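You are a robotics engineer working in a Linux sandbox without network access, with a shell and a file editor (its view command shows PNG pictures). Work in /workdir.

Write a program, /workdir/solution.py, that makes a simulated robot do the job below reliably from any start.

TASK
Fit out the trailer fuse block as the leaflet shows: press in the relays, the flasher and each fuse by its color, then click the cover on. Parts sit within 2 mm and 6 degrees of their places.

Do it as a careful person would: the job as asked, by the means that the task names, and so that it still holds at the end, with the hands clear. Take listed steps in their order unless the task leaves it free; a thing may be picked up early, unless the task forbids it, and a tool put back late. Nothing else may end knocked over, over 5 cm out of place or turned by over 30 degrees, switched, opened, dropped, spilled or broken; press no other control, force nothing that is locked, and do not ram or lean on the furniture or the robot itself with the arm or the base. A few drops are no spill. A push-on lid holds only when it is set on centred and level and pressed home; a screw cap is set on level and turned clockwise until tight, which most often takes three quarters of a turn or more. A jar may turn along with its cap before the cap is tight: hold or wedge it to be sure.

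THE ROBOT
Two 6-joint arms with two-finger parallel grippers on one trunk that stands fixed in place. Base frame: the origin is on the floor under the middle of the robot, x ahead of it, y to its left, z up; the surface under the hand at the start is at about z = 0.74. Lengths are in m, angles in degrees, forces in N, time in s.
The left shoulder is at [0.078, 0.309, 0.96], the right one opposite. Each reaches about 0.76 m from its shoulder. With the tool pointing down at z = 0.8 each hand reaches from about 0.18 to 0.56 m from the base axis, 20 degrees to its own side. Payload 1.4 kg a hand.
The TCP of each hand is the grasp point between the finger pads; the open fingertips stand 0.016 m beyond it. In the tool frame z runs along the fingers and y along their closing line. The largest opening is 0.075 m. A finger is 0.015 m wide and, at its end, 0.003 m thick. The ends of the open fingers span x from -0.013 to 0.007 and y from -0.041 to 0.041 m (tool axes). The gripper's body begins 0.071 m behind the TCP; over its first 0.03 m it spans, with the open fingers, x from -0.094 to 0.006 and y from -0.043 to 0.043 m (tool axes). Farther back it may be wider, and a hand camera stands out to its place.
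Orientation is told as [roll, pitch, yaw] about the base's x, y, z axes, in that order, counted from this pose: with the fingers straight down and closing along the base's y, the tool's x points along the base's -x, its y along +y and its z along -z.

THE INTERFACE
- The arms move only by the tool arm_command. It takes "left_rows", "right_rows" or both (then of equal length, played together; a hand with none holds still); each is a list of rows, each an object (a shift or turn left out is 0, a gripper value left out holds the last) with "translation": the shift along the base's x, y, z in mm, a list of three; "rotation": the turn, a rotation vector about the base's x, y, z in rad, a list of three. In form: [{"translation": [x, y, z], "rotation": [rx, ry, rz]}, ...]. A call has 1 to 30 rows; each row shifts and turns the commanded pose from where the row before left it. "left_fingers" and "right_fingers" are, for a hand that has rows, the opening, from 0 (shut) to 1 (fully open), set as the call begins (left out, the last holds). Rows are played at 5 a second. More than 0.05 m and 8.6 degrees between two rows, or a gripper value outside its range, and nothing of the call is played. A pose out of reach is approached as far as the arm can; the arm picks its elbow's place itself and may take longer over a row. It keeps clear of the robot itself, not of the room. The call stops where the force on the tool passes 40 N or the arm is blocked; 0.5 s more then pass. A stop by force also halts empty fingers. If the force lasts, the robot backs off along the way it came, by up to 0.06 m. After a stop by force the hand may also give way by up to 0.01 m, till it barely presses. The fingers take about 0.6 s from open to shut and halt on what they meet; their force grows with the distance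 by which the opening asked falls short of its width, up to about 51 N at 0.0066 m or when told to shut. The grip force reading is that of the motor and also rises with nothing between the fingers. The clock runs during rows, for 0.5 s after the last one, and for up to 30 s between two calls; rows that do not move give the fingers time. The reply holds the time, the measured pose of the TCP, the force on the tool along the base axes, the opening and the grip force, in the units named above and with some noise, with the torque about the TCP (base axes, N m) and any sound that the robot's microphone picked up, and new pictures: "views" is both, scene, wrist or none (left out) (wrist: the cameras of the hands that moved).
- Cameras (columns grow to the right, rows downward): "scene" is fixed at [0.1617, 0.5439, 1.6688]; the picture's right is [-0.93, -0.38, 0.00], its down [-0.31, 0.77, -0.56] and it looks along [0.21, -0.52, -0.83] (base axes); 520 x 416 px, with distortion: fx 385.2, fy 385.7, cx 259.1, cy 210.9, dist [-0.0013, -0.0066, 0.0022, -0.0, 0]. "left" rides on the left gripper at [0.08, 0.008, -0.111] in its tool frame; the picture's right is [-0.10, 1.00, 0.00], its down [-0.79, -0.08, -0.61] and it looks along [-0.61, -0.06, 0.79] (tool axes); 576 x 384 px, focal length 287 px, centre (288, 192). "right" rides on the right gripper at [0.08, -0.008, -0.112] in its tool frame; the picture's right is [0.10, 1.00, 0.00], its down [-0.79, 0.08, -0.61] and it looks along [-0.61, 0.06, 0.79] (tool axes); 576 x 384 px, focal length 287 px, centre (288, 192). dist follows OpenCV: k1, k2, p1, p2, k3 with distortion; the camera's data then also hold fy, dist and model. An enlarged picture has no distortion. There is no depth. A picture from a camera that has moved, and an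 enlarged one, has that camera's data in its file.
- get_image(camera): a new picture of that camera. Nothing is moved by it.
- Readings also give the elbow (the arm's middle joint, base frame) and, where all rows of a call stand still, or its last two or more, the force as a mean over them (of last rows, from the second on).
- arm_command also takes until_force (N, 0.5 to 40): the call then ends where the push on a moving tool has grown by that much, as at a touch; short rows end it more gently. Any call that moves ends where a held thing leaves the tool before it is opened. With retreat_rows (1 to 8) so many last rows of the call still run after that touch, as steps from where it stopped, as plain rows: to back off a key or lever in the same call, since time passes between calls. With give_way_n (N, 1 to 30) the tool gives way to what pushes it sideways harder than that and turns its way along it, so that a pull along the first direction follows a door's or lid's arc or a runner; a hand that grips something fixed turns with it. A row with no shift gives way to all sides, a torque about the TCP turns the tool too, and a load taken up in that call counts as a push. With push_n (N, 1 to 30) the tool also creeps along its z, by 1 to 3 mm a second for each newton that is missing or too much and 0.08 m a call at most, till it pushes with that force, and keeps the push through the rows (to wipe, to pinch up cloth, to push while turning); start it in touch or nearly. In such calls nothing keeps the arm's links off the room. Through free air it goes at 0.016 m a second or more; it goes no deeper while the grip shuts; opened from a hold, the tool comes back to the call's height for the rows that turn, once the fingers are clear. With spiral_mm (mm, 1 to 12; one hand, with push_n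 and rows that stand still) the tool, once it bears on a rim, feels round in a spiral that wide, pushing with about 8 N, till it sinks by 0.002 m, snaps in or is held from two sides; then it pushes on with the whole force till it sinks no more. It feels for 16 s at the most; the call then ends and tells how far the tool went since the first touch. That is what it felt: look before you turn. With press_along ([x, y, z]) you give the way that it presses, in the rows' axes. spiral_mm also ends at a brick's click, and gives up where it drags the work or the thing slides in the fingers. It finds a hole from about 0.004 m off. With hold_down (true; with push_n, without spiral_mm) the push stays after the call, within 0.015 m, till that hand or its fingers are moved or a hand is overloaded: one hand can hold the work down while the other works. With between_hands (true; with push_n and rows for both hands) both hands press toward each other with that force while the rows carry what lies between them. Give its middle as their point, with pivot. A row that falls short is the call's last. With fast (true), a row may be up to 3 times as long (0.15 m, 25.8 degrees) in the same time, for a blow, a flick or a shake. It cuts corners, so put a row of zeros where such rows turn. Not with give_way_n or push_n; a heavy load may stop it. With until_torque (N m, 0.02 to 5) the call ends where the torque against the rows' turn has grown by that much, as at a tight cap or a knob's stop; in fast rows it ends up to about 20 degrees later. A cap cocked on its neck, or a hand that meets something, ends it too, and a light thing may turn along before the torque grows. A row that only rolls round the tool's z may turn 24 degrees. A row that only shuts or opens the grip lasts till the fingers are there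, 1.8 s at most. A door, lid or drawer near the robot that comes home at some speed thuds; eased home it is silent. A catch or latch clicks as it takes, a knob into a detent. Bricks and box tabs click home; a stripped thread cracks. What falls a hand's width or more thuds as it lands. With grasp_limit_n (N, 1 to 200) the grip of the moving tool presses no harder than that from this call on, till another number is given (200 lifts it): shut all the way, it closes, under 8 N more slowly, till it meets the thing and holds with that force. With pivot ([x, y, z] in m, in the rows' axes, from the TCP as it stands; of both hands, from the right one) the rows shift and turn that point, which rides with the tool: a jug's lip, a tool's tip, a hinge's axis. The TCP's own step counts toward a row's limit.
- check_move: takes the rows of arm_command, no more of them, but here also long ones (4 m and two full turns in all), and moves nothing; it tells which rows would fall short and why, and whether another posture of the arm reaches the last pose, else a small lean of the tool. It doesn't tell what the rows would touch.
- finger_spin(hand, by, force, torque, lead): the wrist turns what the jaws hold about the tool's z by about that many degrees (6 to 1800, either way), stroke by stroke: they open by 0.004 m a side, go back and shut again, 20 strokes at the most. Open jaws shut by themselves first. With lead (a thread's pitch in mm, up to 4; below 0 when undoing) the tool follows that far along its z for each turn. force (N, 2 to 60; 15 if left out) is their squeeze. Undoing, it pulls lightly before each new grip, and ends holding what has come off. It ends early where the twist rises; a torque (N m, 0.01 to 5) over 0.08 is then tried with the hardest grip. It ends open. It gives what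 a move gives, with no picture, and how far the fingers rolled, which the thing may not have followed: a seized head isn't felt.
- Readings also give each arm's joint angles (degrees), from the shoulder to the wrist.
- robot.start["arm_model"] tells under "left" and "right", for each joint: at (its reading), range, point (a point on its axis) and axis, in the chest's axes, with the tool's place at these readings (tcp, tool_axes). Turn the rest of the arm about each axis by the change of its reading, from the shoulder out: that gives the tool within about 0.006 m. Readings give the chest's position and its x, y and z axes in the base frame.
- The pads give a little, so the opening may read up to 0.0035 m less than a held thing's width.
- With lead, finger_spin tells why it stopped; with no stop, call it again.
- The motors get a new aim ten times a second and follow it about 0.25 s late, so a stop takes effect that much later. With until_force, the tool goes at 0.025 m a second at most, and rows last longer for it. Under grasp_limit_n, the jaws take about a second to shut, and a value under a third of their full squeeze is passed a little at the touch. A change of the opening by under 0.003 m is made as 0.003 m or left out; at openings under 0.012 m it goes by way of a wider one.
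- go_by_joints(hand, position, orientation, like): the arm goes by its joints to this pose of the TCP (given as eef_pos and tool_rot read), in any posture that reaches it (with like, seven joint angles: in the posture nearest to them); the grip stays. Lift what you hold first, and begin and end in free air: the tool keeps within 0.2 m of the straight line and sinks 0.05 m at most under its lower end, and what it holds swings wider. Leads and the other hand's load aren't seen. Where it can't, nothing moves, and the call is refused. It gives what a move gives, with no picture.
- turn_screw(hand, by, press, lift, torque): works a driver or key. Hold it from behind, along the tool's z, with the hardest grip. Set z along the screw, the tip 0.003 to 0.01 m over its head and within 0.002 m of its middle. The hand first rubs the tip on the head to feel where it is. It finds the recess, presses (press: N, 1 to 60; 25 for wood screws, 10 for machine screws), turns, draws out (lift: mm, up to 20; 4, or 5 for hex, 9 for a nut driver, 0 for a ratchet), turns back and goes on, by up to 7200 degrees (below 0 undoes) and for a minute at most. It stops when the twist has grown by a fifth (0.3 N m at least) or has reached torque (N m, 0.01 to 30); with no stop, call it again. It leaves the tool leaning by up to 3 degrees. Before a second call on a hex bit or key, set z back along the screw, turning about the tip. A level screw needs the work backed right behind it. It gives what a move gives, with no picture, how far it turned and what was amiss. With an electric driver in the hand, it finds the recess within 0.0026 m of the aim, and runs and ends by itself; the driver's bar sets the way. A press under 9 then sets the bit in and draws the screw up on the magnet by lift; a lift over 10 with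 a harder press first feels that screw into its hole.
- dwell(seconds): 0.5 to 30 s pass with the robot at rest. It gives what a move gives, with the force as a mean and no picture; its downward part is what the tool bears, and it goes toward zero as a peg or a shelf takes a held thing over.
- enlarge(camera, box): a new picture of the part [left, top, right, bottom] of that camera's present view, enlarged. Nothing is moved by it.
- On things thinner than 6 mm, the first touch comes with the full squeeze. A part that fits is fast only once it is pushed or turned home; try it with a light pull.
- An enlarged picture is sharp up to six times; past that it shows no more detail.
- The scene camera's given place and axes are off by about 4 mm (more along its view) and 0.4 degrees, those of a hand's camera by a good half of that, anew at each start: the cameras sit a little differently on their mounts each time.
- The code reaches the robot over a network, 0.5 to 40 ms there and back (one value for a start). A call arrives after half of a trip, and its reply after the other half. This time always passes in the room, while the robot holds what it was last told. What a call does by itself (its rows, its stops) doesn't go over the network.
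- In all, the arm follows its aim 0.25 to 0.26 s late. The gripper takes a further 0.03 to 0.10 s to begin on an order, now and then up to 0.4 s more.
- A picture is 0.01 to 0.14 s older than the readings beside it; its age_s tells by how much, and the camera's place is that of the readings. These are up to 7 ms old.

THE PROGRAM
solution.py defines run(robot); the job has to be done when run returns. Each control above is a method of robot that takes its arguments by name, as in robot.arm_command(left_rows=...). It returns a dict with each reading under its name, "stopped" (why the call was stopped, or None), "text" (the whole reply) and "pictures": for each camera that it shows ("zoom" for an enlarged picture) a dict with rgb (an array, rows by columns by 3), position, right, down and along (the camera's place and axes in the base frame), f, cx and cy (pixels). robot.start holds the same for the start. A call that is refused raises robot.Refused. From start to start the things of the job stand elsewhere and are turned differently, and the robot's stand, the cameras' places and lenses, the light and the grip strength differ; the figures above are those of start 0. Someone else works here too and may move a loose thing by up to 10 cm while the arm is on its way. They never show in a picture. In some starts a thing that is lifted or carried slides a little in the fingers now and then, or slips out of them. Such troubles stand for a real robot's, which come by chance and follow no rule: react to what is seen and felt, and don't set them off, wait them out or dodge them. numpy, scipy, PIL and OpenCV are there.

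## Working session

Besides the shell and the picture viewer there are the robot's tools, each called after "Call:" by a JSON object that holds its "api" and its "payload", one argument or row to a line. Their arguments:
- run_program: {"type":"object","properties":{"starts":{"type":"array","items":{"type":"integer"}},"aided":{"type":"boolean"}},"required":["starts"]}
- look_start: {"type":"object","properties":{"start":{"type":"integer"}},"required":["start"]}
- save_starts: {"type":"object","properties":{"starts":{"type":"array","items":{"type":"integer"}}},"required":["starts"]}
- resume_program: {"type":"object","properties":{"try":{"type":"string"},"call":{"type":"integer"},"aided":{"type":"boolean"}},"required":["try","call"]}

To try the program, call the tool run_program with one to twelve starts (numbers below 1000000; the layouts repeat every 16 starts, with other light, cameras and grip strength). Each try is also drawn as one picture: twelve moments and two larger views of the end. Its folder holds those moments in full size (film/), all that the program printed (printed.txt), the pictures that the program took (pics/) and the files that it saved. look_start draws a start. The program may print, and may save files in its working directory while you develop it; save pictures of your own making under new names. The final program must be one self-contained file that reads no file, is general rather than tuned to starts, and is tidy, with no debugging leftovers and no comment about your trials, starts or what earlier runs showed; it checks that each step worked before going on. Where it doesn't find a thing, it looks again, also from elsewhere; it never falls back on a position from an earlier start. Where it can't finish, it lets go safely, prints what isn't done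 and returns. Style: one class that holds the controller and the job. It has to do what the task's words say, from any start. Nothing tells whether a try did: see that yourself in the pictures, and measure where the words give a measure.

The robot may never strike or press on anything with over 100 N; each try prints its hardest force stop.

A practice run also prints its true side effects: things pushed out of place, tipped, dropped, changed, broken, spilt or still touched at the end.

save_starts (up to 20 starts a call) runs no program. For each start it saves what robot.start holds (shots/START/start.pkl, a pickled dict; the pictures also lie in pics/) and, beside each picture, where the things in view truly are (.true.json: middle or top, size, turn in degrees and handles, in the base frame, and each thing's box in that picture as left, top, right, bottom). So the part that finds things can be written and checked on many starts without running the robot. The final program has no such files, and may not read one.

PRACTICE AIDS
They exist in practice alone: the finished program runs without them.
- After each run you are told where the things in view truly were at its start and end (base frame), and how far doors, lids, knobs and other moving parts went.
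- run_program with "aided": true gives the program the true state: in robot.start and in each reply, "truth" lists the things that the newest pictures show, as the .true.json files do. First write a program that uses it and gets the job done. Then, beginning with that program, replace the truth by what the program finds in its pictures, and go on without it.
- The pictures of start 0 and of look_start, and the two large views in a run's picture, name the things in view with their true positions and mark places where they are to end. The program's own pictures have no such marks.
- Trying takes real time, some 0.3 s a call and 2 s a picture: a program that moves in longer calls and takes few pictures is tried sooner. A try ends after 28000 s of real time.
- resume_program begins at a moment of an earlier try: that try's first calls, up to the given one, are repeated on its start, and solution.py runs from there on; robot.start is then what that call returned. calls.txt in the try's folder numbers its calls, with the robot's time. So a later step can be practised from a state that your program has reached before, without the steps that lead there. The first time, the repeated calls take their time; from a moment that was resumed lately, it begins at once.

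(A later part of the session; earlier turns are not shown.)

```bash
cd /workdir && cat src/o_search.py src/p_plan.py src/r_run.py
```

```text
    # ------------------------------------------------------------ finding the parts

    def survey(self, near=None, skew=0):
        """Looks over the bench from above, or over the part of it near a point. Gives the views and their charts."""
        cells = at(self.block, np.mgrid[-0.24:0.13:0.02, -0.46:0.47:0.02, -BLOCK_HEIGHT:0:1].reshape(3, -1).T)
        cells = cells[(cells[:, 0] > 0.17) & (near is None or np.linalg.norm((cells - near)[:, :2], axis=1) < 0.14)]
        poses = np.array([tool_pose((x, y, z), yaw + skew, lean) for x, y, z, yaw, lean in itertools.product(
            np.arange(0.25, 0.56, 0.05), np.arange(-0.6, 0.41, 0.1), (0.93, 0.99), range(-50, 51, 25), (-25, -10, 5))])
        options, shown = [], []
        for hand, arm in self.arms.items():
            ok = (joint_room(self.solve(hand, poses)) > 6) & (poses[:, 1, 3] * SIDE[hand] < 0.15)
            ok[ok] = clearance(hand, poses[ok], hand_balls(WIDEST), self.fixtures()) > 0.03
            for T in poses[ok]:
                view = SimpleNamespace(camera=T @ arm.mount, f=FOCAL, centre=PICTURE / 2)
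                options.append((hand, T))
                shown.append((well_placed(project(view, cells)) & past_stand(view.camera[:3, 3], cells))
                             * np.clip((unit(view.camera[:3, 3] - cells)[:, 2] - 0.65) / 0.2, 0, 1))
        shown, covered, views = np.array(shown), np.zeros(len(cells)), []
        for _ in range(14):
            gain = np.maximum(shown - covered, 0).sum(1)
            if gain.max() < 0.012 * len(cells) + 3:
                break
            here = {hand: self.tool(hand)[:3, 3] for hand in HANDS}
            best = (gain / [1 + 2 * np.linalg.norm(T[:3, 3] - here[hand]) for hand, T in options]).argmax()
            hand, T = options[best]
            if self.travel(hand, T, WIDEST):
                views.append(self.look(hand))
                covered = np.maximum(covered, shown[best])
            shown[best] = 0
        charts = [chart_view(view, self.block) for view in views]
        for hand, arm in self.arms.items():
            whites = [seen.white for view, seen in zip(views, charts) if view.hand == hand]
            arm.white = np.median(whites, axis=0) if whites else arm.white
        return views, charts

    def learn_bench(self):
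        """Finds the racks, the leaflet and the parts."""
        views, charts = self.survey()
        self.racks = find_racks(merged(charts, [np.where(seen.wood, 1, -0.5 * seen.bare) for seen in charts]), self.block)
        votes = sum(leaflet_votes(view, self.block) for view in views)
        self.leaflet = self.block @ LEAFLET_FEET[votes.argmax()] if votes.max() > 25 else None
        self.trace("bench", [mm(inv(self.block) @ r.pose) for r in self.racks], votes.max(), mm(LEAFLET_FEET[votes.argmax()]))
        self.follow_leads(self.parts, charts, 8)

    def search(self, part):
        """Looks for a part near where it was last seen, then all over the bench from other places."""
        for near, skew in ((part.last_seen, 0), (None, 12), (None, -12)):
            charts = self.survey(near, skew)[1]
            self.follow_leads([part], charts, 4 if near is not None else 10)
            if part.pose is not None:
                return
        raise LookupError(f"the {part.name} is nowhere to be seen")

    def follow_leads(self, parts, charts, most):
        """Looks closely at the likeliest places of each missing part, until it is found."""
        for part in sorted(parts, key=lambda one: [one.shape is s for s in (FLASHER, RELAY, FUSE)]):
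            for k, lead in enumerate(self.leads(part, charts)[:most] if charts else ()):
                if self.examine(part, lead, k):
                    break

    def viewpoint(self, target, distance, variety=0):
        """The hand and its pose that look down on the target most steeply, the present pose if that will do."""
        choices = np.array(list(itertools.product(distance + np.arange(4) * 0.05, range(-90, 91, 15), range(-25, 36, 12))))
        best = (np.inf, None, None)
        for hand, arm in self.arms.items():
            now = self.tool(hand)
            poses = np.array([self.view_pose(hand, target, *choice, row=95) for choice in choices] + [now])
            way = (poses @ arm.mount)[:, :3, 3] - target
            cost = (5 * abs(0.92 - unit(way)[:, 2]) + 5 * abs(np.linalg.norm(way, axis=1) - distance)
                    + np.r_[0.45 + abs(choices[:, 1] - 40 * np.sin(2 * variety)) / 200, variety % 3 == 2]
                    + np.linalg.norm(poses[:, :3, 3] - now[:3, 3], axis=1))
            view = SimpleNamespace(camera=now @ arm.mount, f=FOCAL, centre=PICTURE / 2)
            ok = (joint_room(self.solve(hand, poses)) > 5) & (arm.load is None) & past_stand(target + way, target - 0.03)
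            ok[-1] &= well_placed(project(view, target + np.array([[-1, -1, 0], [-1, 1, 0], [1, -1, 0], [1, 1, 0]])
                                          * (distance - 0.1) / 3)).all()
            ok[ok] = clearance(hand, poses[ok], hand_balls(WIDEST), [TABLE] + self.obstacles()) > 0.02
            if ok.any() and cost[ok].min() < best[0]:
                best = cost[ok].min(), hand, poses[ok][cost[ok].argmin()]
        return best[1:]

    def look_for(self, hand, part, point, reach, block=None):
        """A picture that frames a part near a point, and knows what else may hide it."""
        block = self.block if block is None else block
        size = np.linalg.norm(part.shape.corners - part.shape.middle, axis=1).max()
        distance = np.linalg.norm((self.tool(hand) @ self.arms[hand].mount)[:3, 3] - point)
        view = self.look(hand, point, min(6, 0.6 * distance / (size + reach)))
        if part.shape is not COVER:
            view.tops = self.racks + [block_box(block)]
            view.screens += [(block @ one.seat if one.seated else one.pose, body_of(one.shape))
                             for one in self.parts if one is not part and one.pose is not None and one.shape is not COVER]
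        return view

    def tops(self):
        return self.racks + [block_box(self.block)]

    def identify(self, hand, part, point, reach):
        """Notes the part's pose if the hand's camera shows it resting near the point."""
        view = self.look_for(hand, part, point, reach)
        fit = recognise(view, part, point, reach)
        view.fit = fit  # trace
        self.trace("identify", part.name, hand, point.round(3), fit and (round(fit.rating, 2), mm(fit.pose)))
        if not fit or fit.rating < CONVINCING or self.claimed(part, at(fit.pose, part.shape.middle)):
            return False
        part.pose, part.last_seen = settled(part.shape, fit.pose, self.tops()), fit.pose[:3, 3]
        return True

    def claimed(self, part, point):
        """Whether another part is known to be at this point."""
        return any(np.linalg.norm((point - at(one.pose, one.shape.middle))[:2]) < (0.012 if one.shape is FUSE else 0.024)
                   for one in self.parts if one is not part and one.pose is not None and one.shape is not COVER)

    def leads(self, part, charts):
        """The likeliest places of the part on the charts."""
        boxes = [one for one in self.obstacles(but=part)
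                 if part.shape is FLASHER or not any(one is rack for rack in self.racks)]
        taken = np.any([box_distance(one, at(self.block, CHART)) < 0.012 for one in boxes], axis=0)
        return [point for point in at(self.block, spots(part, charts, taken)) if not self.claimed(part, point)]

    def examine(self, part, point, variety=0):
        """Looks from close by whether the part is near a point."""
        hand, T = self.viewpoint(point, 0.36 if part.shape is COVER else 0.22, variety)
        if hand is None or not (np.allclose(T, self.tool(hand)) or self.travel(hand, T, WIDEST)):
            return False
        if part.shape is COVER:
            return self.identify(hand, part, point, 0.07)
        near = [lead for lead in self.leads(part, [chart_view(self.look(hand), self.block)])
                if np.linalg.norm((lead - point)[:2]) < 0.045]
        return self.identify(hand, part, near[0] if near else point, 0.022)

    # ------------------------------------------------------------ planning

    def allowed(self, hand, poses, balls, daring):
        """Whether the robot, which goes by its motors' readings, lets the hand come so near to its stand."""
        far = clearance(hand, poses, balls, STAND) > 0.03
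        read = [forward(hand, self.motors_for(hand, q)) for q in self.solve(hand, poses[~far])]
        far[~far] = clearance(hand, np.reshape(read, (-1, 4, 4)), balls, STAND) > 0.008 - daring
        return far

    def stance_costs(self, hand, part, poses, widths):
        """For tool poses that hold the part: their costs, infinite if they can't be had, and the fingers' openings."""
        raised, boxes = shift(z=HOVER) @ poses, self.obstacles(but=part)
        costs = np.maximum(posture_costs(self.solve(hand, poses)), posture_costs(self.solve(hand, raised)))
        costs[~past_stand((poses @ self.arms[hand].mount)[:, :3, 3], poses[:, :3, 3] - 0.012)] = np.inf
        slack, openings = np.zeros(len(poses)), np.zeros(len(poses))
        for width in np.unique(widths):
            index = np.flatnonzero(np.isfinite(costs) & (widths == width))
            index = index[clearance(hand, raised[index], hand_balls(width + 0.009), boxes) > 0.002 - part.daring]
            for stack in (poses, raised):
                index = index[self.allowed(hand, stack[index], hand_balls(width + 0.012), part.daring)]
            for margin in (0.007, 0.0045, 0.0025):
                room = clearances(hand, poses[index], hand_balls(width + 2 * margin), [TABLE] + boxes)
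                free = np.minimum(room[:, 1:].min(1) + 2 * MM + part.daring, margin) * (room[:, 0] > 0.7 * MM)
                better = index[free > slack[index]]
                slack[better], openings[better] = free[free > slack[index]], width + 2 * margin
                index = index[free < margin]
        return np.where(slack > 0.5 * MM, costs + 0.007 / np.maximum(slack, 1e-4) - 1, np.inf), openings

    def grasp_costs(self, hand, part, place, only=True):
        """The costs and the openings of all grasps of the part, were it at this place."""
        grasps = part.shape.grasps
        index = np.flatnonzero(only & ((place @ grasps.poses)[:, 2, 2] < -0.45))
        costs, openings = np.full(len(grasps.costs), np.inf), grasps.widths + 0.009
        costs[index], openings[index] = self.stance_costs(hand, part, place @ grasps.poses[index], grasps.widths[index])
        return costs + part.misses, openings

    def seat_costs(self, part):
        """What each grasp costs at the seat, where the camera has to see the pins and their slots."""
        grasps, costs = part.shape.grasps, []
        for seat in twins(part.shape, self.block @ part.seat):
            pins = np.tile(at(seat, [0, 0, 0.006]), (len(grasps.costs), 1))
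            ways = unit((seat @ grasps.poses @ self.arms["right"].mount)[:, :3, 3] - pins)
            hidden = sum(pierced(body_of(one.shape) @ inv(one.pose), pins, ways) for one in self.parts if one.seated)
            costs.append(self.grasp_costs("right", part, seat, grasps.by_head)[0]
                         + (6 * hidden + 12 * np.maximum(0.3 - ways[:, 2], 0)) * (part.shape is not COVER))
        return grasps.costs + np.min(costs, axis=0)

    def giving_poses(self, part):
        """Poses of the left hand, over the middle of the bench, in which it may offer a part; with their costs."""
        poses = np.array([shift(x, y, z) @ turn("z", yaw) @ turn("y", lean) @ turn("x", roll) @ DOWN
                          for x, y, z, yaw, lean, roll in itertools.product(
                              np.arange(0.3, 0.5, 0.045), np.arange(-0.14, 0.13, 0.065), (0.84, 0.9),
                              range(-180, 180, 15), range(-60, 61, 20), (-30, 0, 30))
                          if x > self.block[0, 3] - 0.19])
        costs = 3 * posture_costs(self.solve("left", poses)) + 10 * (poses[:, 2, 3] - 0.84)
        costs += sum(3 * np.exp(-(((poses - failed) * [1, 1, 1, 10]) ** 2).sum((1, 2))) for failed in part.failed_offers)
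        ok = costs < 2.5
        ok[ok] = clearance("left", poses[ok], hand_balls(0.045), [TABLE] + self.obstacles()) > 0.025
        return poses[ok], costs[ok]

    def plan_meeting(self, part, held, width, seat_costs, offers):
        """How the left hand, holding the part so, can give it to the right: (cost, its pose, the right's grasp)."""
        grasps, best, boxes = part.shape.grasps, (np.inf, None, None), [TABLE] + self.obstacles()
        giver = moved(inv(held), hand_balls(width))
        leaving = np.vstack([moved(inv(held) @ shift(z=-back), hand_balls(width + 0.012)) for back in (0, 0.008, 0.02)])
        for k in np.argsort(seat_costs)[:min(60, np.isfinite(seat_costs).sum())]:
            taker = hand_balls(grasps.widths[k] + 0.012)
            coming = np.vstack([moved(shift(z=back) @ grasps.poses[k], taker) for back in (0, 0.008, 0.02)])
            apart = min(ball_distance(giver, coming),
                        ball_distance(np.vstack([giver, leaving]), moved(grasps.poses[k], hand_balls(grasps.widths[k]))))
            if seat_costs[k] > best[0] or apart < 2 * MM:
                continue
            ways = np.array([offers[0] @ held @ shift(z=back) @ grasps.poses[k] for back in (0, 2 * HOVER)])
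            q = self.solve("right", ways)
            costs = seat_costs[k] + (0.005 / apart) ** 2 + offers[1] + 3 * posture_costs(q).max(0)
            index = np.argsort(costs)[:min(60, (costs < best[0]).sum())]
            for i in index[np.minimum(*(clearance("right", way[index], taker, boxes) for way in ways)) > 0.02]:
                left = self.arm_balls("left", self.solve("left", offers[0][i]), hand_balls(width))
                right = self.arm_balls("right", q[0, i], taker)
                if min(ball_distance(left[:LINK_BALLS], right), ball_distance(left, right[:LINK_BALLS])) > 0.025:
                    best = costs[i], offers[0][i], k
                    self.apart = apart  # trace
                    break
        return best

    def router(self, part):
        """A function that gives, for a place, the best (cost, hand, grasp, opening) that leads on to the seat."""
        grasps, seat_costs, meetings = part.shape.grasps, self.seat_costs(part), {}
        offers = None if part.shape is COVER else self.giving_poses(part)

        def route(place):
            costs, openings = self.grasp_costs("right", part, place, np.isfinite(seat_costs))
            k = (costs + seat_costs).argmin()
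            best = costs[k] + seat_costs[k], "right", k, openings[k]
            costs, openings = self.grasp_costs("left", part, place, offers is not None)
            costs += grasps.costs + 2
            for k in np.argsort(costs)[:8]:
                if costs[k] < best[0]:
                    if k not in meetings:
                        meetings[k] = self.plan_meeting(part, inv(grasps.poses[k]), grasps.widths[k], seat_costs, offers)[0]
                    best = min(best, (costs[k] + meetings[k], "left", k, openings[k]))
            return best
        return route

    def free_places(self, part):
        """A few points of the bench before the block, each well clear of all things."""
        grid = at(self.block, np.mgrid[-0.19:0.03:0.015, -0.3:0.41:0.015, -BLOCK_HEIGHT:0:1].reshape(3, -1).T)
        room = np.min([box_distance(one, grid) for one in self.obstacles(but=part)], axis=0)
        room = np.where(grid[:, 0] > 0.26, room - (0.08 if part.shape is COVER else 0), 0)
        places = []
        for wish in ((0.37, -0.02), (0.33, 0.12), (0.42, -0.14), (0.36, -0.3)):
            merit = np.minimum(room, 0.06) - 0.15 * np.linalg.norm(grid[:, :2] - wish, axis=1) - (room < 0.032)
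            if merit.max() > -0.5 and all(np.linalg.norm(grid[merit.argmax()] - place) > 0.03 for place in places):
                places.append(grid[merit.argmax()])
        return places

    def plan_staging(self, hand, part, held, width, route):
        """Where the hand can set the part down so that it gets on from there: (cost, place, opening)."""
        shape = part.shape
        rests = [resting(shape, attitude, 0) for attitude in attitudes(shape, whole=True) if steady(shape, attitude)]
        places = np.array([shift(*point) @ turn("z", yaw) @ rest for point in self.free_places(part)
                           for yaw in range(0, 360, 30) for rest in rests if (rest @ inv(held))[2, 2] < -0.45])
        if len(places) == 0:
            return np.inf, None, None
        poses = shift(z=MM) @ places @ inv(held)
        costs, openings = self.stance_costs(hand, part, poses, np.full(len(poses), width))
        costs += 2 * (1 + poses[:, 2, 2])
        costs[[clearance_of(shape, place, self.obstacles(but=part)) < 0.006 for place in places]] = np.inf
        index = np.flatnonzero(costs < min(costs.min() + 2, 99))
        options = [(costs[k] + route(places[k])[0], k) for k in index[::len(index) // 40 + 1]]
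        cost, k = min(options, default=(np.inf, 0))
        return cost, places[k], openings[k]

    def plan_laying(self, hand, part):
        """A free place where the hand can let go of the part just over the bench, however it then comes to lie."""
        arm = self.arms[hand]
        rests = [resting(part.shape, tool_pose((0, 0, 0), yaw, lean) @ pose(arm.held[:3, :3]), 0)
                 for yaw in range(0, 360, 30) for lean in (0, 20, 40)]
        places = np.array([shift(*point) @ rest for point in self.free_places(part) for rest in rests]).reshape(-1, 4, 4)
        costs, openings = self.stance_costs(hand, part, shift(z=2 * MM) @ places @ inv(arm.held),
                                            np.full(len(places), arm.width))
        need(np.isfinite(costs).any(), "there is no place to set it down")
        return places[costs.argmin()], openings[costs.argmin()]

    def plan_pick(self, part):
        """The best (cost, hand, grasp, opening) for a resting part, if need be only to set it down elsewhere."""
        grasps, route = part.shape.grasps, self.router(part)
        best = route(part.pose)
        for hand in HANDS if best[0] > STAGING else ():
            costs, openings = self.grasp_costs(hand, part, part.pose)
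            costs += np.minimum(grasps.costs, 2 + 0.3 * grasps.costs) + STAGING - 4
            for k in np.argsort(costs)[:3]:
                if costs[k] + 4 < best[0]:
                    onward = self.plan_staging(hand, part, inv(grasps.poses[k]), grasps.widths[k], route)[0]
                    best = min(best, (costs[k] + onward, hand, k, openings[k]))
        return best

    # ------------------------------------------------------------ the whole job

    def step(self, part):
        """Takes the part one step nearer to its seat, from wherever it is."""
        hand = self.holder(part)
        if hand is None:
            if part.pose is None:
                self.search(part)
            return self.pick(part)
        self.check_hold(hand)
        arm, meeting = self.arms[hand], (np.inf,)
        if hand == "right":
            spins = np.array(twins(part.shape, np.eye(4)))
            costs, openings = self.stance_costs(hand, part, self.block @ part.seat @ spins @ inv(arm.held),
                                                np.full(len(spins), arm.width))
            self.trace("seating", costs.round(1), openings)
            if costs.min() < np.inf and arm.held[2, 2] < -0.45 and arm.attempts < 2:
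                arm.attempts += 1
                return self.press_in(part, spins[costs.argmin()], openings[costs.argmin()])
        elif part.shape is not COVER and arm.attempts < 4:
            meeting = self.plan_meeting(part, arm.held, arm.width, self.seat_costs(part), self.giving_poses(part))
            self.trace("meeting", round(meeting[0], 1), meeting[2] is not None and (part.shape.grasps.names[meeting[2]], mm(meeting[1] @ DOWN)))
        if meeting[0] > STAGING:
            cost, *staging = self.plan_staging(hand, part, arm.held, arm.width, self.router(part))
            self.trace("staging", cost, staging[0] is not None and mm(staging[0]))
            if cost + STAGING - 4 <= meeting[0]:
                return self.set_down(hand, part, *(staging if np.isfinite(cost) else self.plan_laying(hand, part)))
        arm.attempts += 1
        self.hand_over(part, *meeting[1:])

    def fit(self, part):
        for _ in range(24):
            try:
                self.step(part)
            except Setback as setback:
                print(f"{part.name}: {setback}")
                self.trace("SETBACK", part.name, setback)
            if part.seated:
                return
        raise LookupError(f"the {part.name} could not be fitted")

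    def get_ready(self):
        """Finds the block, calibrates both arms on it and surveys the bench."""
        self.follow("left", self.swing("left", self.tool("left"), REST["left"]), opening=WIDEST)
        if not self.find_the_block():
            raise LookupError("the fuse block is nowhere to be seen")
        for hand in ("right", "left"):
            if not self.learn_arm(hand):
                raise LookupError(f"the {hand} hand's camera doesn't show the block well enough")
        self.learn_bench()

    def clear_hands(self):
        """Lays down what a hand still holds, and takes both hands off the bench."""
        for hand, arm in self.arms.items():
            if arm.load:
                with contextlib.suppress(Setback):
                    self.set_down(hand, arm.load, *self.plan_laying(hand, arm.load))
            if self.block is not None:
                self.travel(hand, REST[hand])

    def run(self):
        try:
            self.get_ready()
            for part in self.parts:
                self.fit(part)
        except (LookupError, self.robot.Refused) as failure:
            print(f"Stopped: {failure}.")
        self.clear_hands()
        missing = [part.name for part in self.parts if not part.seated]
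        print(f"Not fitted: {', '.join(missing)}." if missing else "All parts are pressed in and the cover is on.")
```

```bash
cd /workdir && cat src/q_act.py src/g_grasp.py
```

```text
    # ------------------------------------------------------------ taking and giving

    def sight(self, hand, part, doubt, reach):
        """Corrects the pose of a part that the hand is about to take. False if the picture doesn't show it there."""
        view = self.look_for(hand, part, at(part.pose, part.shape.middle), reach)
        fit = track(view, part, part.pose, with_roll(part.shape, in_frame(part.pose, doubt)), reach)
        self.trace("sight", part.name, hand, fit and (round(fit.rating, 2), mm(inv(part.pose) @ fit.pose)))
        if reach > 0.01 and not self.holder(part):
            middle = at(part.pose, part.shape.middle)
            fresh = recognise(view, part, middle, reach)
            self.trace("  fresh", fresh and (round(fresh.rating, 2), mm(inv(part.pose) @ fresh.pose)))
            fit = fresh if fresh and (not fit or fresh.rating > fit.rating + 0.06) else fit
        view.fit = fit  # trace
        if not fit or fit.rating < 0.8 * CONVINCING:
            return False
        part.pose = min(twins(part.shape, fit.pose), key=lambda twin: angle_between(twin, part.pose))
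        return True

    def holder(self, part):
        return next((hand for hand, arm in self.arms.items() if arm.load is part), None)

    def holds(self, hand):
        """Whether the fingers stand as far apart as they should on the hand's load."""
        return -0.0045 < self.gap(hand) - self.arms[hand].width < 0.0015

    def reach_round(self, hand, part, k, back):
        """From just off the part, leads the open fingers to its sides, against the direction back."""
        grasp, margin = part.shape.grasps.poses[k], (self.gap(hand) - part.shape.grasps.widths[k]) / 2
        entry = ((at(part.pose, part.shape.hull) - at(part.pose @ grasp, TIP)) @ back).max() + 0.003
        if not (self.glide(hand, shift(*back * (entry + 0.012)) @ part.pose @ grasp)
                and self.sight(hand, part, doubt_of(2.5, 1.5), 0.005)):
            return False
        for _ in range(3):
            self.close_in(hand, part.pose @ grasp, back, entry + 0.006, 0, 1)
            self.close_in(hand, part.pose @ grasp, back, entry, 0.002, 2)
            self.sight(hand, part, doubt_of(1.5, 0.7), 0.004)
            if abs(at(inv(shift(*back * entry) @ part.pose @ grasp) @ self.tool(hand), TIP)[1]) < 0.7 * margin:
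                break
        for distance in np.linspace(entry, 0, int(entry / 0.007) + 2)[1:-1]:
            self.close_in(hand, part.pose @ grasp, back, distance, 0.002, 2, distance > 0.003)
        return max(self.close_in(hand, part.pose @ grasp, back, 0, 0.0017, 3, free=False)) < 0.004

    def take(self, hand, part, k, back):
        """Closes in on the part against the direction back and grips it. False if that fails."""
        arm, grasps = self.arms[hand], part.shape.grasps
        if not self.reach_round(hand, part, k, back):
            return False
        held, opening = inv(self.tool(hand)) @ part.pose, self.gap(hand)
        arm.width = grasps.widths[k]
        self.send(hand, [arm.motors] * 3, 0)
        self.trace("shut", hand, self.gap(hand), "off", mm(held @ grasps.poses[k]))
        if not self.holds(hand):
            self.send(hand, [arm.motors] * 2, opening)
            return False
        arm.load, arm.held, arm.attempts = part, squared_up(part.shape, held), 0
        arm.taken, part.daring = arm.held, 0.0
        return True

    def let_go(self, hand, opening, back):
        """Opens the fingers where they stand and draws them off along a direction."""
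        arm = self.arms[hand]
        self.send(hand, [arm.motors])
        self.send(hand, [arm.motors] * 2, opening)
        arm.load = None
        self.withdraw(hand, back)

    def withdraw(self, hand, back, distance=HOVER):
        goal = shift(*back * distance) @ self.tool(hand)
        self.nudge(hand, between(self.tool(hand), goal, 0.006 / distance), free=False)
        return self.glide(hand, goal, 0.012)

    def check_hold(self, hand, block=None):
        """Makes sure that the load is still in the fingers, and sees how it sits there."""
        arm, part, tool = self.arms[hand], self.arms[hand].load, self.tool(hand)
        part.last_seen = tool[:3, 3]
        if self.gap(hand) < arm.width - 0.0045:
            arm.load = part.pose = None
            raise Setback("it slipped out of the fingers")
        shape, expected = part.shape, tool @ arm.taken
        view = self.look_for(hand, part, at(tool @ arm.held, shape.middle), 0.008, block)
        fit, slid = (track(view, part, expected, with_roll(shape, in_frame(arm.taken, doubt)), reach) for doubt, reach in (
            (doubt_of((1.5, 0.5, 1.5), (0.7, 2, 0.7)), 0.003), (doubt_of((5, 0.6, 5), (1, 8, 1)), 0.007 if block is None else 0.006)))
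        self.trace("hold", hand, *[f and (round(f.rating, 2), mm(inv(tool) @ f.pose @ inv(arm.taken) @ shift(*TIP) ) ) for f in (fit, slid)])
        if slid and slid.rating > max(CONVINCING, fit.rating + 0.08 if fit else 0):
            arm.taken, fit = inv(tool) @ slid.pose, slid
        view.fit = fit  # trace
        if fit and fit.rating > 0.6 * CONVINCING:
            arm.held = inv(tool) @ fit.pose

    def lift(self, hand, part, opening):
        """Lifts the gripped part. If it is wedged, rocks it under the pull, and lets go before the fingers slip off."""
        arm, start = self.arms[hand], self.tool(hand)

        def rise():
            return at(self.tool(hand), TIP)[2] - at(start, TIP)[2]

        self.withdraw(hand, UP)
        first, lying = rise(), start @ arm.held
        rocking = self.solve(hand, np.array([shift(z=HOVER) @ lying @ turn("x", angle) @ inv(arm.held) for angle in ROCKING]))
        for _ in range(0 if np.isnan(rocking).any() else 8):
            self.trace("rise", round(rise(), 4), self.force(hand), self.gap(hand))
            if rise() > min(0.6 * HOVER, first + 0.007) or not self.follow(hand, rocking):
                break
        if rise() > 0.6 * HOVER:
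            return
        self.let_go(hand, opening, UP)
        raise Setback("it is wedged fast")

    def has_room(self, hand, part, T):
        """Whether the hand, as open as it is, can just get to this pose round the part."""
        room = clearances(hand, T[None], hand_balls(self.gap(hand)), [TABLE] + self.obstacles(but=part))[0]
        return joint_room(self.solve(hand, T)) > 1 and room[0] > 0 and room[1:].min() > -0.0025 - part.daring

    def pick(self, part):
        """Takes a resting part with the hand and the grasp that suit it best. What fails is shunned from then on."""
        grasps = part.shape.grasps
        for _ in range(4):
            planned = part.pose = settled(part.shape, part.pose, self.tops())
            cost, hand, k, opening = self.plan_pick(part)
            self.trace("plan", part.name, round(cost, 1), hand, k, grasps.names[k], opening)
            if not np.isfinite(cost):
                part.pose, part.daring = None, min(part.daring + 0.002, 0.008)
                raise Setback("no grasp reaches it")
            if not self.travel(hand, shift(z=HOVER) @ planned @ grasps.poses[k], opening):
                shun(part, k)
                raise Setback("the way to it is barred")
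            if not self.sight(hand, part, doubt_of((8, 8, 4), (2, 2, 6)), 0.02):
                shun(part, k, 0.5)
                part.pose = None
                self.examine(part, at(planned, part.shape.middle))
                raise Setback("it isn't where it was seen")
            place = settled(part.shape, part.pose, self.tops())
            if (angle_between(planned, place) < 10 and np.linalg.norm((planned - place)[:3, 3]) < 0.015
                    and self.has_room(hand, part, place @ grasps.poses[k])):
                if self.take(hand, part, k, UP):
                    return self.lift(hand, part, opening)
                shun(part, k)
                self.withdraw(hand, UP)
                raise Setback("the grasp missed")
            shun(part, k, 0.3)
        raise Setback("the pictures don't agree on how it lies")

    def hand_over(self, part, offer, k):
        """The left hand holds the part out, and the right one takes it by its head."""
        left, grasps = self.arms["left"], part.shape.grasps
        part.failed_offers.append(offer)
        need(self.travel("left", offer), "the left hand didn't get to the meeting")
        self.check_hold("left")
        planned = part.pose = self.tool("left") @ left.held
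        back, start = planned[:3, 2], planned @ grasps.poses[k]
        part.misses[k] += 0.5
        need(self.travel("right", shift(*back * 2 * HOVER) @ start, grasps.widths[k] + 0.012, beside=True),
             "the right hand didn't get to the meeting")
        seen = self.glide("right", shift(*back * HOVER) @ start) and self.sight("right", part, doubt_of(6, 2.5), 0.015)
        spin = yaw_of(inv(planned) @ part.pose)
        if seen and abs(spin) > 12:
            left.held = left.taken = left.held @ turn("z", spin if part.shape is FLASHER else 90 * round(spin / 90))
        elif seen and self.take("right", part, k, back):
            part.misses[k] -= 0.5
            part.failed_offers.pop()
            return self.let_go("left", left.width + 0.014, -self.tool("left")[:3, 2])
        self.glide("right", shift(*back * 2 * HOVER) @ start)
        raise Setback("the right hand couldn't take it")

    def set_down(self, hand, part, place, opening):
        """Lays the part on the bench, to take it anew."""
        arm = self.arms[hand]
        need(self.travel(hand, shift(z=HOVER) @ place @ inv(arm.held)), "the way to the free place is barred")
        self.check_hold(hand)
        goal = place @ inv(arm.held)
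        self.glide(hand, shift(z=0.016) @ goal, 0.012)
        for height in np.arange(0.01, -0.013, -0.003):
            self.nudge(hand, shift(z=height) @ goal, free=height > 0.005)
            above = at(self.tool(hand), TIP)[2] - at(goal, TIP)[2]
            self.trace("lower", round(height, 3), round(above, 4))
            if above - height > 0.0035 and height < 0:
                break
        part.pose, part.last_seen = place, place[:3, 3]
        self.let_go(hand, opening, UP)

    # ------------------------------------------------------------ pressing in

    def block_by_marks(self, view, block):
        """The block's pose from its labels and its open slots, or None."""
        arm, fits = self.arms["right"], []
        view.screens += [(block @ one.seat, planes) for one in self.parts if one.seated for planes in one.shape.planes[:2]]
        view.screens += [(view.tool @ arm.held, planes) for planes in (arm.load.shape.planes if arm.load else ())]
        for x, y in ((0, 0), (5, 0), (-5, 0), (0, 5), (0, -5), (10, 0), (-10, 0)):
            guess = block @ shift(x * MM, y * MM)
            visible = unhidden(view, at(guess, MARKS.points))
            fit = fit_block(view, inv(view.camera) @ guess, visible=visible, tilt=0.012) if visible.sum() > 30 else None
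            if (fit and fit.support > 0.45 * visible.sum()
                    and abs((inv(self.block) @ view.camera @ fit.pose)[1, 3]) < FUSE_PITCH * MM / 2):
                fits.append(fit)
                if fit.support > 0.8 * visible.sum():
                    break
        fit = max(fits, key=lambda one: one.support, default=None)
        self.trace("marks", len(fits), fit and (fit.support, fit.slots), visible.sum())
        return fit and view.camera @ fit.pose

    def block_by_filling(self, view, block):
        """The block's pose from the outlines of all its parts, or None."""
        arm = self.arms["right"]
        view.screens += [(view.tool @ arm.held, COVER.planes[1])] if arm.load else []
        starts = [match_outline(view, FILLING, [block], 0.015)[0][1], block]
        fits = [fit_shape(view, FILLING, start, doubt_of(8, 0.8), block, (3, 2, 1.5, 1)) for start in starts]
        fit = max(filter(None, fits), key=lambda one: one.hits.mean(), default=None)
        self.trace("filling", fit and (len(fit.hits), fit.hits.mean().round(2)))
        view.shape, view.fit = FILLING, fit  # trace
        return fit.pose if fit and len(fit.hits) > 100 and fit.hits.mean() > 0.3 else None

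    def sight_seat(self, part, block):
        """The block's pose from a close picture round the part's seat; the former one if that shows too little."""
        if part.shape is COVER:
            seen = self.block_by_filling(self.look("right", block[:3, 3], 1.25), block)
        else:
            seen = self.block_by_marks(self.look("right", at(block, part.seat[:3, 3] * [0.5, 0.85, 1] + [-0.02, 0, 0]), 1.7), block)
        self.trace("seat", seen is not None and mm(inv(block @ part.seat) @ seen @ part.seat))
        return block if seen is None else seen

    def over_seat(self, seat, height):
        """The tool's pose that puts the load's lowest point this high over the seat, with no needless turn."""
        arm, tool = self.arms["right"], self.tool("right")
        pins = arm.load.shape.pins
        ideal = seat @ shift(z=pins + height) @ inv(arm.held)
        if angle_between(tool, ideal) > (0.5 if arm.load.shape is COVER else 1.5):
            return ideal
        return shift(*at(seat, [0, 0, height]) - at(tool @ arm.held, [0, 0, -pins])) @ tool

    def pins_over(self, seat):
        """Where the middle of the load's lowest points is, in the seat's frame."""
        arm = self.arms["right"]
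        return at(inv(seat) @ self.tool("right") @ arm.held, [0, 0, -arm.load.shape.pins])

    def push(self, force, wiggle=0.0):
        """Presses the right hand's load straight down with about this force. True if it is heard to snap home.

        A wiggle turns it by so many degrees in the way in which it most easily sits askew in the fingers."""
        arm, tool = self.arms["right"], forward("right", self.arms["right"].motors)
        J = jacobian("right", arm.motors, at(tool @ arm.held, [0, 0, -arm.load.shape.pins]))
        turning = np.linalg.solve(J, np.r_[0, 0, 0, wiggle * (UP if arm.load.shape is FLASHER else tool[:3, 1])])
        way = np.degrees(np.linalg.solve(J, [0, 0, -MM, 0, 0, 0])) + turning
        lead = self.lead("right", arm.motors, np.clip(way / 0.01, -1, 1))
        self.send("right", [arm.motors + np.degrees(-J[2] * force / STIFFNESS) + turning + lead] * 2)
        self.trace("push", force, wiggle, self.force("right"), self.gap("right"), self.snapped)
        return self.snapped

    def enter(self, part, spin, block, offset):
        """Leads the pins into their slots. Gives the block's pose and whether they went in."""
        arm = self.arms["right"]
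        for _ in range(3):
            for heights in ((0.014,), (0.009, 0.005), (0.002,)):
                block = self.sight_seat(part, block) if heights[0] < 0.01 else block
                seat = shift(*offset) @ block @ part.seat @ spin
                for height in heights:
                    self.nudge("right", self.over_seat(seat, height))
                    self.trace("  pins", height, (self.pins_over(seat) / MM).round(1))
            if (abs(self.pins_over(seat)[:2]) < (0.003 if part.shape is FUSE else 0.002, 0.0018)).all():
                break
        for height in (-0.001, -0.004):
            self.nudge("right", self.over_seat(seat, height), free=False)
            self.trace("  pins", height, (self.pins_over(seat) / MM).round(1))
        if self.push(4) or self.push(7):
            return block, True
        block = self.sight_seat(part, block)
        self.check_hold("right", block)
        pins = self.pins_over(block @ part.seat @ spin)
        self.trace("entered?", (pins / MM).round(1))
        if pins[2] > -0.002:
            T = self.tool("right") @ arm.held
            ray = unit(at(T, [0, 0, -part.shape.pins]) - (self.tool("right") @ arm.mount)[:3, 3])
            arm.held = arm.taken = inv(self.tool("right")) @ shift(*ray * np.clip(-pins[2] / ray[2], -0.002, 0.002)) @ T
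        return block, pins[2] < -0.002

    def press_in(self, part, spin, opening):
        """Carries the part to its seat and presses it home."""
        arm, block = self.arms["right"], self.block
        hover, search, pushes = (0.06, 2.5 * MM, COVER_PUSHES) if part.shape is COVER else (0.035, 1.2 * MM, PUSHES)
        need(self.travel("right", self.over_seat(block @ part.seat @ spin, hover)), "the way to the block is barred")
        block = self.sight_seat(part, block)
        self.check_hold("right", block)
        for height in np.arange(hover - 0.008, 0.018, -0.007):
            self.nudge("right", self.over_seat(block @ part.seat @ spin, height))
        self.snapped = False
        for steps, roll in FLASHER_TRIES if part.shape is FLASHER else TRIES:
            aside = self.tool("right")[:3, 0] * [1, 1, 0] * steps * search
            block, entered = self.enter(part, spin @ turn("z", roll), block, aside)
            if entered:
                force = next((force for force, wiggle in pushes if self.push(force, wiggle)), None)
                if force:
                    self.push(min(force + 3, 31))
                    part.pose, part.seated = self.block @ part.seat, True
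                    self.let_go("right", opening, UP)
                    return self.check_seated(part, block)
            self.send("right", [arm.motors])
            self.glide("right", shift(z=0.02 - self.pins_over(block @ part.seat @ spin)[2]) @ self.tool("right"), 0.005)
            self.check_hold("right", block)
        raise Setback("it doesn't go in")

    def check_seated(self, part, block):
        """Looks whether the part sits home in its seat; if two pictures deny it, it has to be taken again."""
        for back in (0.03, 0.02):
            tool = self.tool("right")
            self.travel("right", shift(*unit(tool[:3, 0] * [1, 1, 0]) * back) @ tool)
            block = self.sight_seat(part, block)
            seat = block @ part.seat
            view = self.look_for("right", part, at(seat, part.shape.middle), 0.008, block)
            fit = track(view, part, seat, doubt_of((0.7, 0.7, 4), 2), 0.006)
            view.fit = fit  # trace
            self.trace("seated?", part.name, fit and (round(fit.rating, 2), mm(inv(seat) @ fit.pose)))
            if not fit or fit.rating < CONVINCING or (inv(seat) @ fit.pose)[2, 3] < 0.003:
                return
        part.pose, part.seated = self.block @ inv(block) @ fit.pose, False
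        raise Setback("it stands proud of its seat")

# ---------------------------------------------------------------- grasps

TIP = np.array([-0.0007, 0, 0.016])         # the middle between the fingers' ends, in the tool's frame
UP = np.array([0, 0, 1.0])
HOVER = 0.045


def grasp(spin, lean, beyond, height, tilt):
    """The tool's pose in a part's frame. With no lean it comes from the head; at -90 from a side, camera to the head."""
    return (turn("z", spin) @ shift(beyond * MM, 0, height * MM) @ turn("y", -lean) @ turn("x", tilt) @ DOWN
            @ shift(*-TIP))


def endwise(face, flip, lean, blade_x):
    """The tool's pose in a lying fuse's frame for taking it between its head and the end of one blade."""
    T = turn("x", 90) @ turn("z", flip) @ DOWN @ turn("y", -lean)
    middle, *corners = at(T, TIP + np.outer([0.23 * lean - 1.9, -5.8, 5.8], [MM, 0, 0]))
    return turn("z", face) @ shift(blade_x * MM - middle[0], 2.85 * MM - max(y for _, y, _ in corners), 4.6 * MM) @ T


def grasps_of(shape):
    """All grasps of a shape: their poses, widths and costs, and whether they leave the pins free to go in."""
    rows = []
    half = np.ptp(shape.corners, axis=0) / 2 / MM
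    for spin in range(0, 360, 15 if shape is FLASHER else 90):
        width, thick = (15, 15) if shape is FLASHER else half[:2] if spin % 180 else half[1::-1]
        if shape is COVER:
            rows += [((spin, lean, 0, 43, 0), 14 if spin % 180 else 60, abs(lean - 5) / 15 + (spin % 180) / 60, True)
                     for lean in (-30, -15, 0, 10, 20, 30, 45)]
            continue
        best, height = (20, 8) if shape is FUSE else (25, 10) if shape is RELAY else (30, 11)
        for lean in (-55, -45, -30, -15, 0, 10, 20, 30, 40, 48, 55):
            rows.append(((spin, lean, 0, height, 0), 2 * width, ((lean - best) / 22) ** 2 + 3 * (thick < 6), True))
        for lean, (tilt, most) in itertools.product(
                (-135, -125, -110, -100, -90, -80, -70, -62, 62, 75, 90, 105, 115, 125, 135),
                ((0, 6), (0, 2.5)) if shape is FLASHER else ((0, 6), (-8, 6), (8, 6))):
            deep = min(most, thick - 1.6 - 6.3 * abs(np.cos(np.radians(lean))) - (width + 6) * np.radians(abs(tilt)))
            rows.append(((spin, lean, np.sign(lean) * deep, 7, tilt), 2 * width,
                         (abs(abs(lean) - 90) / 25) ** 2 + (lean > 0) + abs(tilt) / 3 + (most < 6), False))
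    names = [row[0] for row in rows]  # trace
    rows = [(grasp(*way), *rest) for way, *rest in rows]
    for way in itertools.product((0, 180), (0, 180), (-33, -27, -21, -12, 0, 15, 28), (-8.15, 8.15)) if shape is FUSE else ():
        rows.append((endwise(*way), 34.15, 5 + (way[2] / 30) ** 2, False))
        names.append((*way, 99))  # trace
    poses, widths, costs, by_head = map(np.array, zip(*rows))
    shape.names = np.round(names)  # trace
    return SimpleNamespace(poses=poses, widths=widths * MM, costs=costs, by_head=by_head)


for one in (FUSE, RELAY, FLASHER, COVER):
    one.grasps = grasps_of(one)
    one.grasps.names = one.names  # trace


def shun(part, k, weight=1.0):
    """Makes a failed grasp and those like it dearer, the more so the more often they have failed."""
    poses = part.shape.grasps.poses
    likeness = np.exp(-((poses - poses[k])[:, :3, :3] ** 2).sum((1, 2)) / 0.35)
    part.misses += weight * likeness * min(1 + part.misses[k], 5)


def posture_costs(q):
    """How near a posture is to the joints' limits and to full stretch; infinite if it leaves no room to adjust."""
    room = joint_room(q)
    return np.where((room > 2) & (q[..., 2] > 36), 6 / np.maximum(room, 1) + np.maximum(56 - q[..., 2], 0) / 6, np.inf)


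def squared_up(shape, held):
    """A part's pose in the tool's frame once the shutting fingers have centred and aligned it."""
    closing = held[1, :3]
    across = unit(closing * [1, 1, 0] if shape is FLASHER else np.where(abs(closing) == abs(closing).max(), closing, 0))
    pinch = at(inv(held), TIP - [0, 0, 0.005])
    pinch -= across * (across @ (pinch - (shape.corners.max(0) + shape.corners.min(0)) / 2))
    turned = rot(np.cross(held[:3, :3] @ across, [0, 1, 0])) @ held[:3, :3]
    return pose(turned, at(held, pinch) * [1, 0, 1] - turned @ pinch)


def twins(shape, T):
    """The poses in which a part looks and fits the same as at T."""
    return [T] if shape is RELAY else [T, T @ turn("z", 180)]


def with_roll(shape, doubt):
    """The round flasher may also have rolled."""
    return doubt + doubt_of(0, (0, 0, 6 * (shape is FLASHER)))
```

Call:
{"api": "run_program", "payload": {
  "starts": [94,108,124,101],
  "aided": true
}}

```text
start 94: the program ran to its end; ended at 813 s after 733 calls; force stops 0; side effects: none; picture: runs/031_start94/film.png
truly, at the start (base frame, m): maxi fuse middle [0.265, -0.009, 0.763], turned -90.0 degrees; maxi fuse middle [0.206, 0.176, 0.744], turned -109.0 degrees; maxi fuse middle [0.226, -0.164, 0.744], turned 97.0 degrees; maxi fuse middle [0.424, 0.169, 0.744], turned 18.0 degrees; maxi fuse middle [0.331, 0.065, 0.744], turned -126.0 degrees; maxi fuse middle [0.265, -0.047, 0.763], turned -90.0 degrees; cube relay middle [0.362, 0.212, 0.754], turned -179.0 degrees; cube relay middle [0.493, 0.043, 0.754], turned -48.0 degrees; flasher can middle [0.275, -0.318, 0.755], turned 141.0 degrees; fuse cover middle [0.31, -0.485, 0.776], turned 77.0 degrees; fuse leaflet middle [0.647, 0.0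, 0.873], turned -92.0 degrees; motor leaflet middle [0.616, -0.45, 0.873], turned 90.0 degrees
truly, at the end (base frame, m): maxi fuse middle [0.377, -0.145, 0.781], turned -90.0 degrees; maxi fuse middle [0.377, -0.179, 0.781], turned 90.0 degrees; maxi fuse middle [0.376, -0.213, 0.781], turned 90.0 degrees; maxi fuse middle [0.377, -0.247, 0.781], turned 90.0 degrees; maxi fuse middle [0.377, -0.281, 0.781], turned 90.0 degrees; maxi fuse middle [0.377, -0.315, 0.781], turned 90.0 degrees; cube relay middle [0.425, -0.295, 0.784], turned -91.0 degrees; cube relay middle [0.425, -0.165, 0.784], turned -90.0 degrees; flasher can middle [0.425, -0.23, 0.786], turned 88.0 degrees; fuse cover middle [0.4, -0.23, 0.8], turned 90.0 degrees; motor leaflet middle [0.616, -0.45, 0.873], turned 90.0 degrees
All parts are pressed in and the cover is on.
real 1359 s

start 108: the program ran to its end; ended at 1032 s after 915 calls; force stops 0; side effects: none; picture: runs/031_start108/film.png
truly, at the start (base frame, m): maxi fuse middle [0.265, 0.091, 0.763], turned -90.0 degrees; maxi fuse middle [0.199, 0.248, 0.744], turned 85.0 degrees; maxi fuse middle [0.213, -0.059, 0.744], turned -142.0 degrees; maxi fuse middle [0.191, 0.175, 0.744], turned 125.0 degrees; maxi fuse middle [0.268, 0.32, 0.744], turned 34.0 degrees; maxi fuse middle [0.196, 0.059, 0.744], turned -35.0 degrees; cube relay middle [0.326, 0.291, 0.754], turned -120.0 degrees; cube relay middle [0.345, 0.187, 0.758], turned 138.0 degrees; flasher can middle [0.309, -0.008, 0.755], turned 86.0 degrees; fuse cover middle [0.437, -0.429, 0.776], turned -96.0 degrees; fuse leaflet middle [0.659, 0.11, 0.873], turned -93.0 degrees
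truly, at the end (base frame, m): maxi fuse middle [0.377, -0.045, 0.781], turned -90.0 degrees; maxi fuse middle [0.377, -0.079, 0.781], turned 90.0 degrees; maxi fuse middle [0.377, -0.113, 0.781], turned 90.0 degrees; maxi fuse middle [0.191, 0.175, 0.744], turned 125.0 degrees; maxi fuse middle [0.268, 0.32, 0.744], turned 34.0 degrees; maxi fuse middle [0.273, -0.134, 0.757], turned 0.0 degrees; cube relay middle [0.425, -0.195, 0.784], turned -90.0 degrees; cube relay middle [0.425, -0.065, 0.784], turned -89.0 degrees; flasher can middle [0.425, -0.13, 0.786], turned 89.0 degrees; fuse cover middle [0.437, -0.429, 0.776], turned -96.0 degrees; motor leaflet middle [0.616, -0.35, 0.873], turned 90.0 degrees; fuse leaflet middle [0.659, 0.11, 0.873], turned -93.0 degrees
Stopped: the purple fuse could not be fitted.
Not fitted: purple fuse, blue fuse, orange fuse, cover.
real 1633 s

start 124: the program ran to its end; ended at 1129 s after 1008 calls; force stops 0; side effects: none; picture: runs/031_start124/film.png
truly, at the start (base frame, m): maxi fuse middle [0.265, 0.091, 0.763], turned -90.0 degrees; maxi fuse middle [0.199, 0.248, 0.744], turned 85.0 degrees; maxi fuse middle [0.213, -0.059, 0.744], turned -142.0 degrees; maxi fuse middle [0.191, 0.175, 0.744], turned 125.0 degrees; maxi fuse middle [0.268, 0.32, 0.744], turned 34.0 degrees; maxi fuse middle [0.196, 0.059, 0.744], turned -35.0 degrees; cube relay middle [0.326, 0.291, 0.754], turned -120.0 degrees; cube relay middle [0.345, 0.187, 0.758], turned 138.0 degrees; flasher can middle [0.309, -0.008, 0.755], turned 86.0 degrees; fuse cover middle [0.437, -0.429, 0.776], turned -96.0 degrees; fuse leaflet middle [0.659, 0.11, 0.873], turned -93.0 degrees
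truly, at the end (base frame, m): maxi fuse middle [0.377, -0.045, 0.781], turned -90.0 degrees; maxi fuse middle [0.377, -0.079, 0.781], turned 90.0 degrees; maxi fuse middle [0.377, -0.113, 0.781], turned 90.0 degrees; maxi fuse middle [0.377, -0.147, 0.781], turned 90.0 degrees; maxi fuse middle [0.377, -0.181, 0.781], turned 90.0 degrees; maxi fuse middle [0.377, -0.215, 0.781], turned 90.0 degrees; cube relay middle [0.425, -0.195, 0.784], turned -90.0 degrees; cube relay middle [0.426, -0.065, 0.784], turned -90.0 degrees; flasher can middle [0.425, -0.13, 0.786], turned 88.0 degrees; fuse cover middle [0.4, -0.13, 0.8], turned -90.0 degrees; motor leaflet middle [0.616, -0.35, 0.873], turned 90.0 degrees; fuse leaflet middle [0.659, 0.11, 0.873], turned -93.0 degrees
All parts are pressed in and the cover is on.
real 1799 s

start 101: the program ran to its end; ended at 958 s after 855 calls; force stops 0; side effects: none; picture: runs/031_start101/film.png
truly, at the start (base frame, m): maxi fuse middle [0.289, 0.106, 0.744], turned 0.0 degrees; maxi fuse middle [0.365, 0.227, 0.744], turned -142.0 degrees; maxi fuse middle [0.384, -0.112, 0.744], turned 73.0 degrees; maxi fuse middle [0.428, 0.125, 0.744], turned -14.0 degrees; maxi fuse middle [0.305, 0.205, 0.744], turned -102.0 degrees; maxi fuse middle [0.383, 0.005, 0.763], turned -85.0 degrees; cube relay middle [0.469, 0.228, 0.754], turned -165.0 degrees; cube relay middle [0.584, 0.11, 0.754], turned -156.0 degrees; flasher can middle [0.533, 0.024, 0.755], turned -105.0 degrees; fuse cover middle [0.422, -0.45, 0.776], turned -18.0 degrees
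truly, at the end (base frame, m): maxi fuse middle [0.477, -0.095, 0.781], turned 90.0 degrees; maxi fuse middle [0.477, -0.129, 0.781], turned 90.0 degrees; maxi fuse middle [0.477, -0.163, 0.781], turned 90.0 degrees; maxi fuse middle [0.477, -0.197, 0.781], turned 90.0 degrees; maxi fuse middle [0.477, -0.231, 0.781], turned -90.0 degrees; maxi fuse middle [0.477, -0.265, 0.781], turned -90.0 degrees; cube relay middle [0.526, -0.115, 0.784], turned -90.0 degrees; cube relay middle [0.525, -0.245, 0.784], turned -90.0 degrees; flasher can middle [0.525, -0.18, 0.786], turned 88.0 degrees; fuse cover middle [0.5, -0.18, 0.8], turned 90.0 degrees
All parts are pressed in and the cover is on.
real 1590 s
```

```bash
cd /workdir && python3 sm.py 031; cat runs/031_start108/printed.txt | tail -40
```

```text
031_start101
   cal #42 59s:
   benc #106 101s: I I I I I I I I i I i i i I
   left #174 80s: P8l gl1 M4 gr1 E *snap
   righ #249 83s: P8l gl3 M2 gr1 E *snap
   flas #338 82s: P5l gl0 M2 gr1 e(-2,-2,0) E *snap
   red #416 76s: P5l gl1 M1 gr1 e(2,1,2) E *snap
   gree #493 73s: P5l gl1 M1 gr1 e(-0,0,1) E *snap
   yell #559 64s: P3l gl3 M1 gr2 E *snap
   purp #649 130s: P0r gr1 [#579 it is wedged fast] P0r gr0 [#599 it is wedged fast] P0r gr1 E *snap
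   blue #732 96s: P3l gl1 M1 [#681 the right hand couldn'] M1 gr0 E *snap
   oran #797 62s: P3l gl2 M1 gr0 E *snap
   cove #853 45s: P0r gr1 E *snap
031_start108
   cal #42 59s:
   benc #98 76s: I I I I I I I I i i I i I
   left #179 82s: P9l gl0 M2 gr1 e(2,5,0) E *snap
   righ #245 76s: P4l gl1 M1 gr1 E *snap
   flas #318 86s: P5l gl1 M1 gr1 E *snap
   red #415 122s: P14l <#319 stop None ['left hand out of reach,> [#319 the way to it is barre] P14r gr1 S5 P5l gl1 M1 gr1 E *snap
   gree #508 103s: P14l gl2 Minf S3 P3l gl0 M1 gr3 E *snap
   yell #557 40s: P3r gr1 E *snap
    P6l [#571 the grasp missed] P6l [#584 the grasp missed] P8l [#597 the grasp missed] P12l [#610 the grasp missed] P17l [#623 the grasp missed] P22l [#636 the grasp missed] P27l [#649 the grasp missed] P32l [#662 the grasp missed] P37l gl3 [#676 the grasp missed] P42l P9l gl2 Minf Sinf P10l gl1 Minf Sinf P10l gl2 Minf Sinf P10l gl0 Minf Sinf P10l gl0 Minf Sinf P10l gl0 Minf Sinf P10l gl3 Minf Sinf 
031_start124
   cal #42 57s:
   benc #95 72s: I I I I I I I I i i I I
   left #190 113s: P9l P17l gl1 Minf S4 P4l gl1 M2 gr1 E *snap
   righ #254 73s: P4l gl0 M1 gr1 E *snap
   flas #324 83s: P5l gl0 M1 gr1 E *snap
   red #420 118s: P14l <#325 stop None ['left hand out of reach,> [#325 the way to it is barre] P14r gr1 S5 P5l gl2 M1 gr2 E *snap
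   gree #511 102s: P14l gl1 M14 S3 P3l gl1 M1 gr1 E *snap
   yell #553 35s: P3r gr1 E *snap
   purp #790 245s: P7l [#560 the grasp missed] P8l [#573 the grasp missed] P10l [#586 the grasp missed] P14l [#600 the grasp missed] P18l [#613 the grasp missed] P23l [#626 the grasp missed] P28l [#641 the grasp missed] P34l [#654 the grasp missed] P38l [#667 the grasp missed] P42l [#680 the grasp missed] P48l [#693 the grasp missed] P53l [#706 the grasp missed] P58l [#719 the grasp missed] P62l gl4 
   blue #853 60s: P3l gl0 M1 gr1 E *snap
   oran #961 131s: Pinfr [#853 no grasp reaches it] I Pinfr [#860 no grasp reaches it] I P4l P12l gl1 Minf S3 P3l gl1 M1 gr1 E *snap
   cove #1006 36s: P0r gr1 E *snap
031_start94
   cal #42 58s:
   benc #96 86s: I I I I I I I i I i I I
   left #170 75s: P4l gl1 M2 gr0 E *snap
   righ #233 74s: P7l gl0 M4 gr1 E *snap
   flas #302 81s: P7l gl1 M1 gr1 E *snap
   red #384 80s: P5l gl1 M2 gr0 e(0,-0,-1) E *snap
   gree #475 105s: P11l gl1 Minf S4 P3l gl0 M1 gr1 E *snap
   yell #518 37s: P3r gr1 E *snap
   purp #561 41s: P3r gr0 E *snap
   blue #626 74s: P4l gl1 M1 gr1 E *snap
   oran #687 63s: P3l gl1 M1 gr1 E *snap
   cove #731 36s: P0r gr1 E *snap
Stopped: the purple fuse could not be fitted.
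Not fitted: purple fuse, blue fuse, orange fuse, cover.
real 1633 s
```

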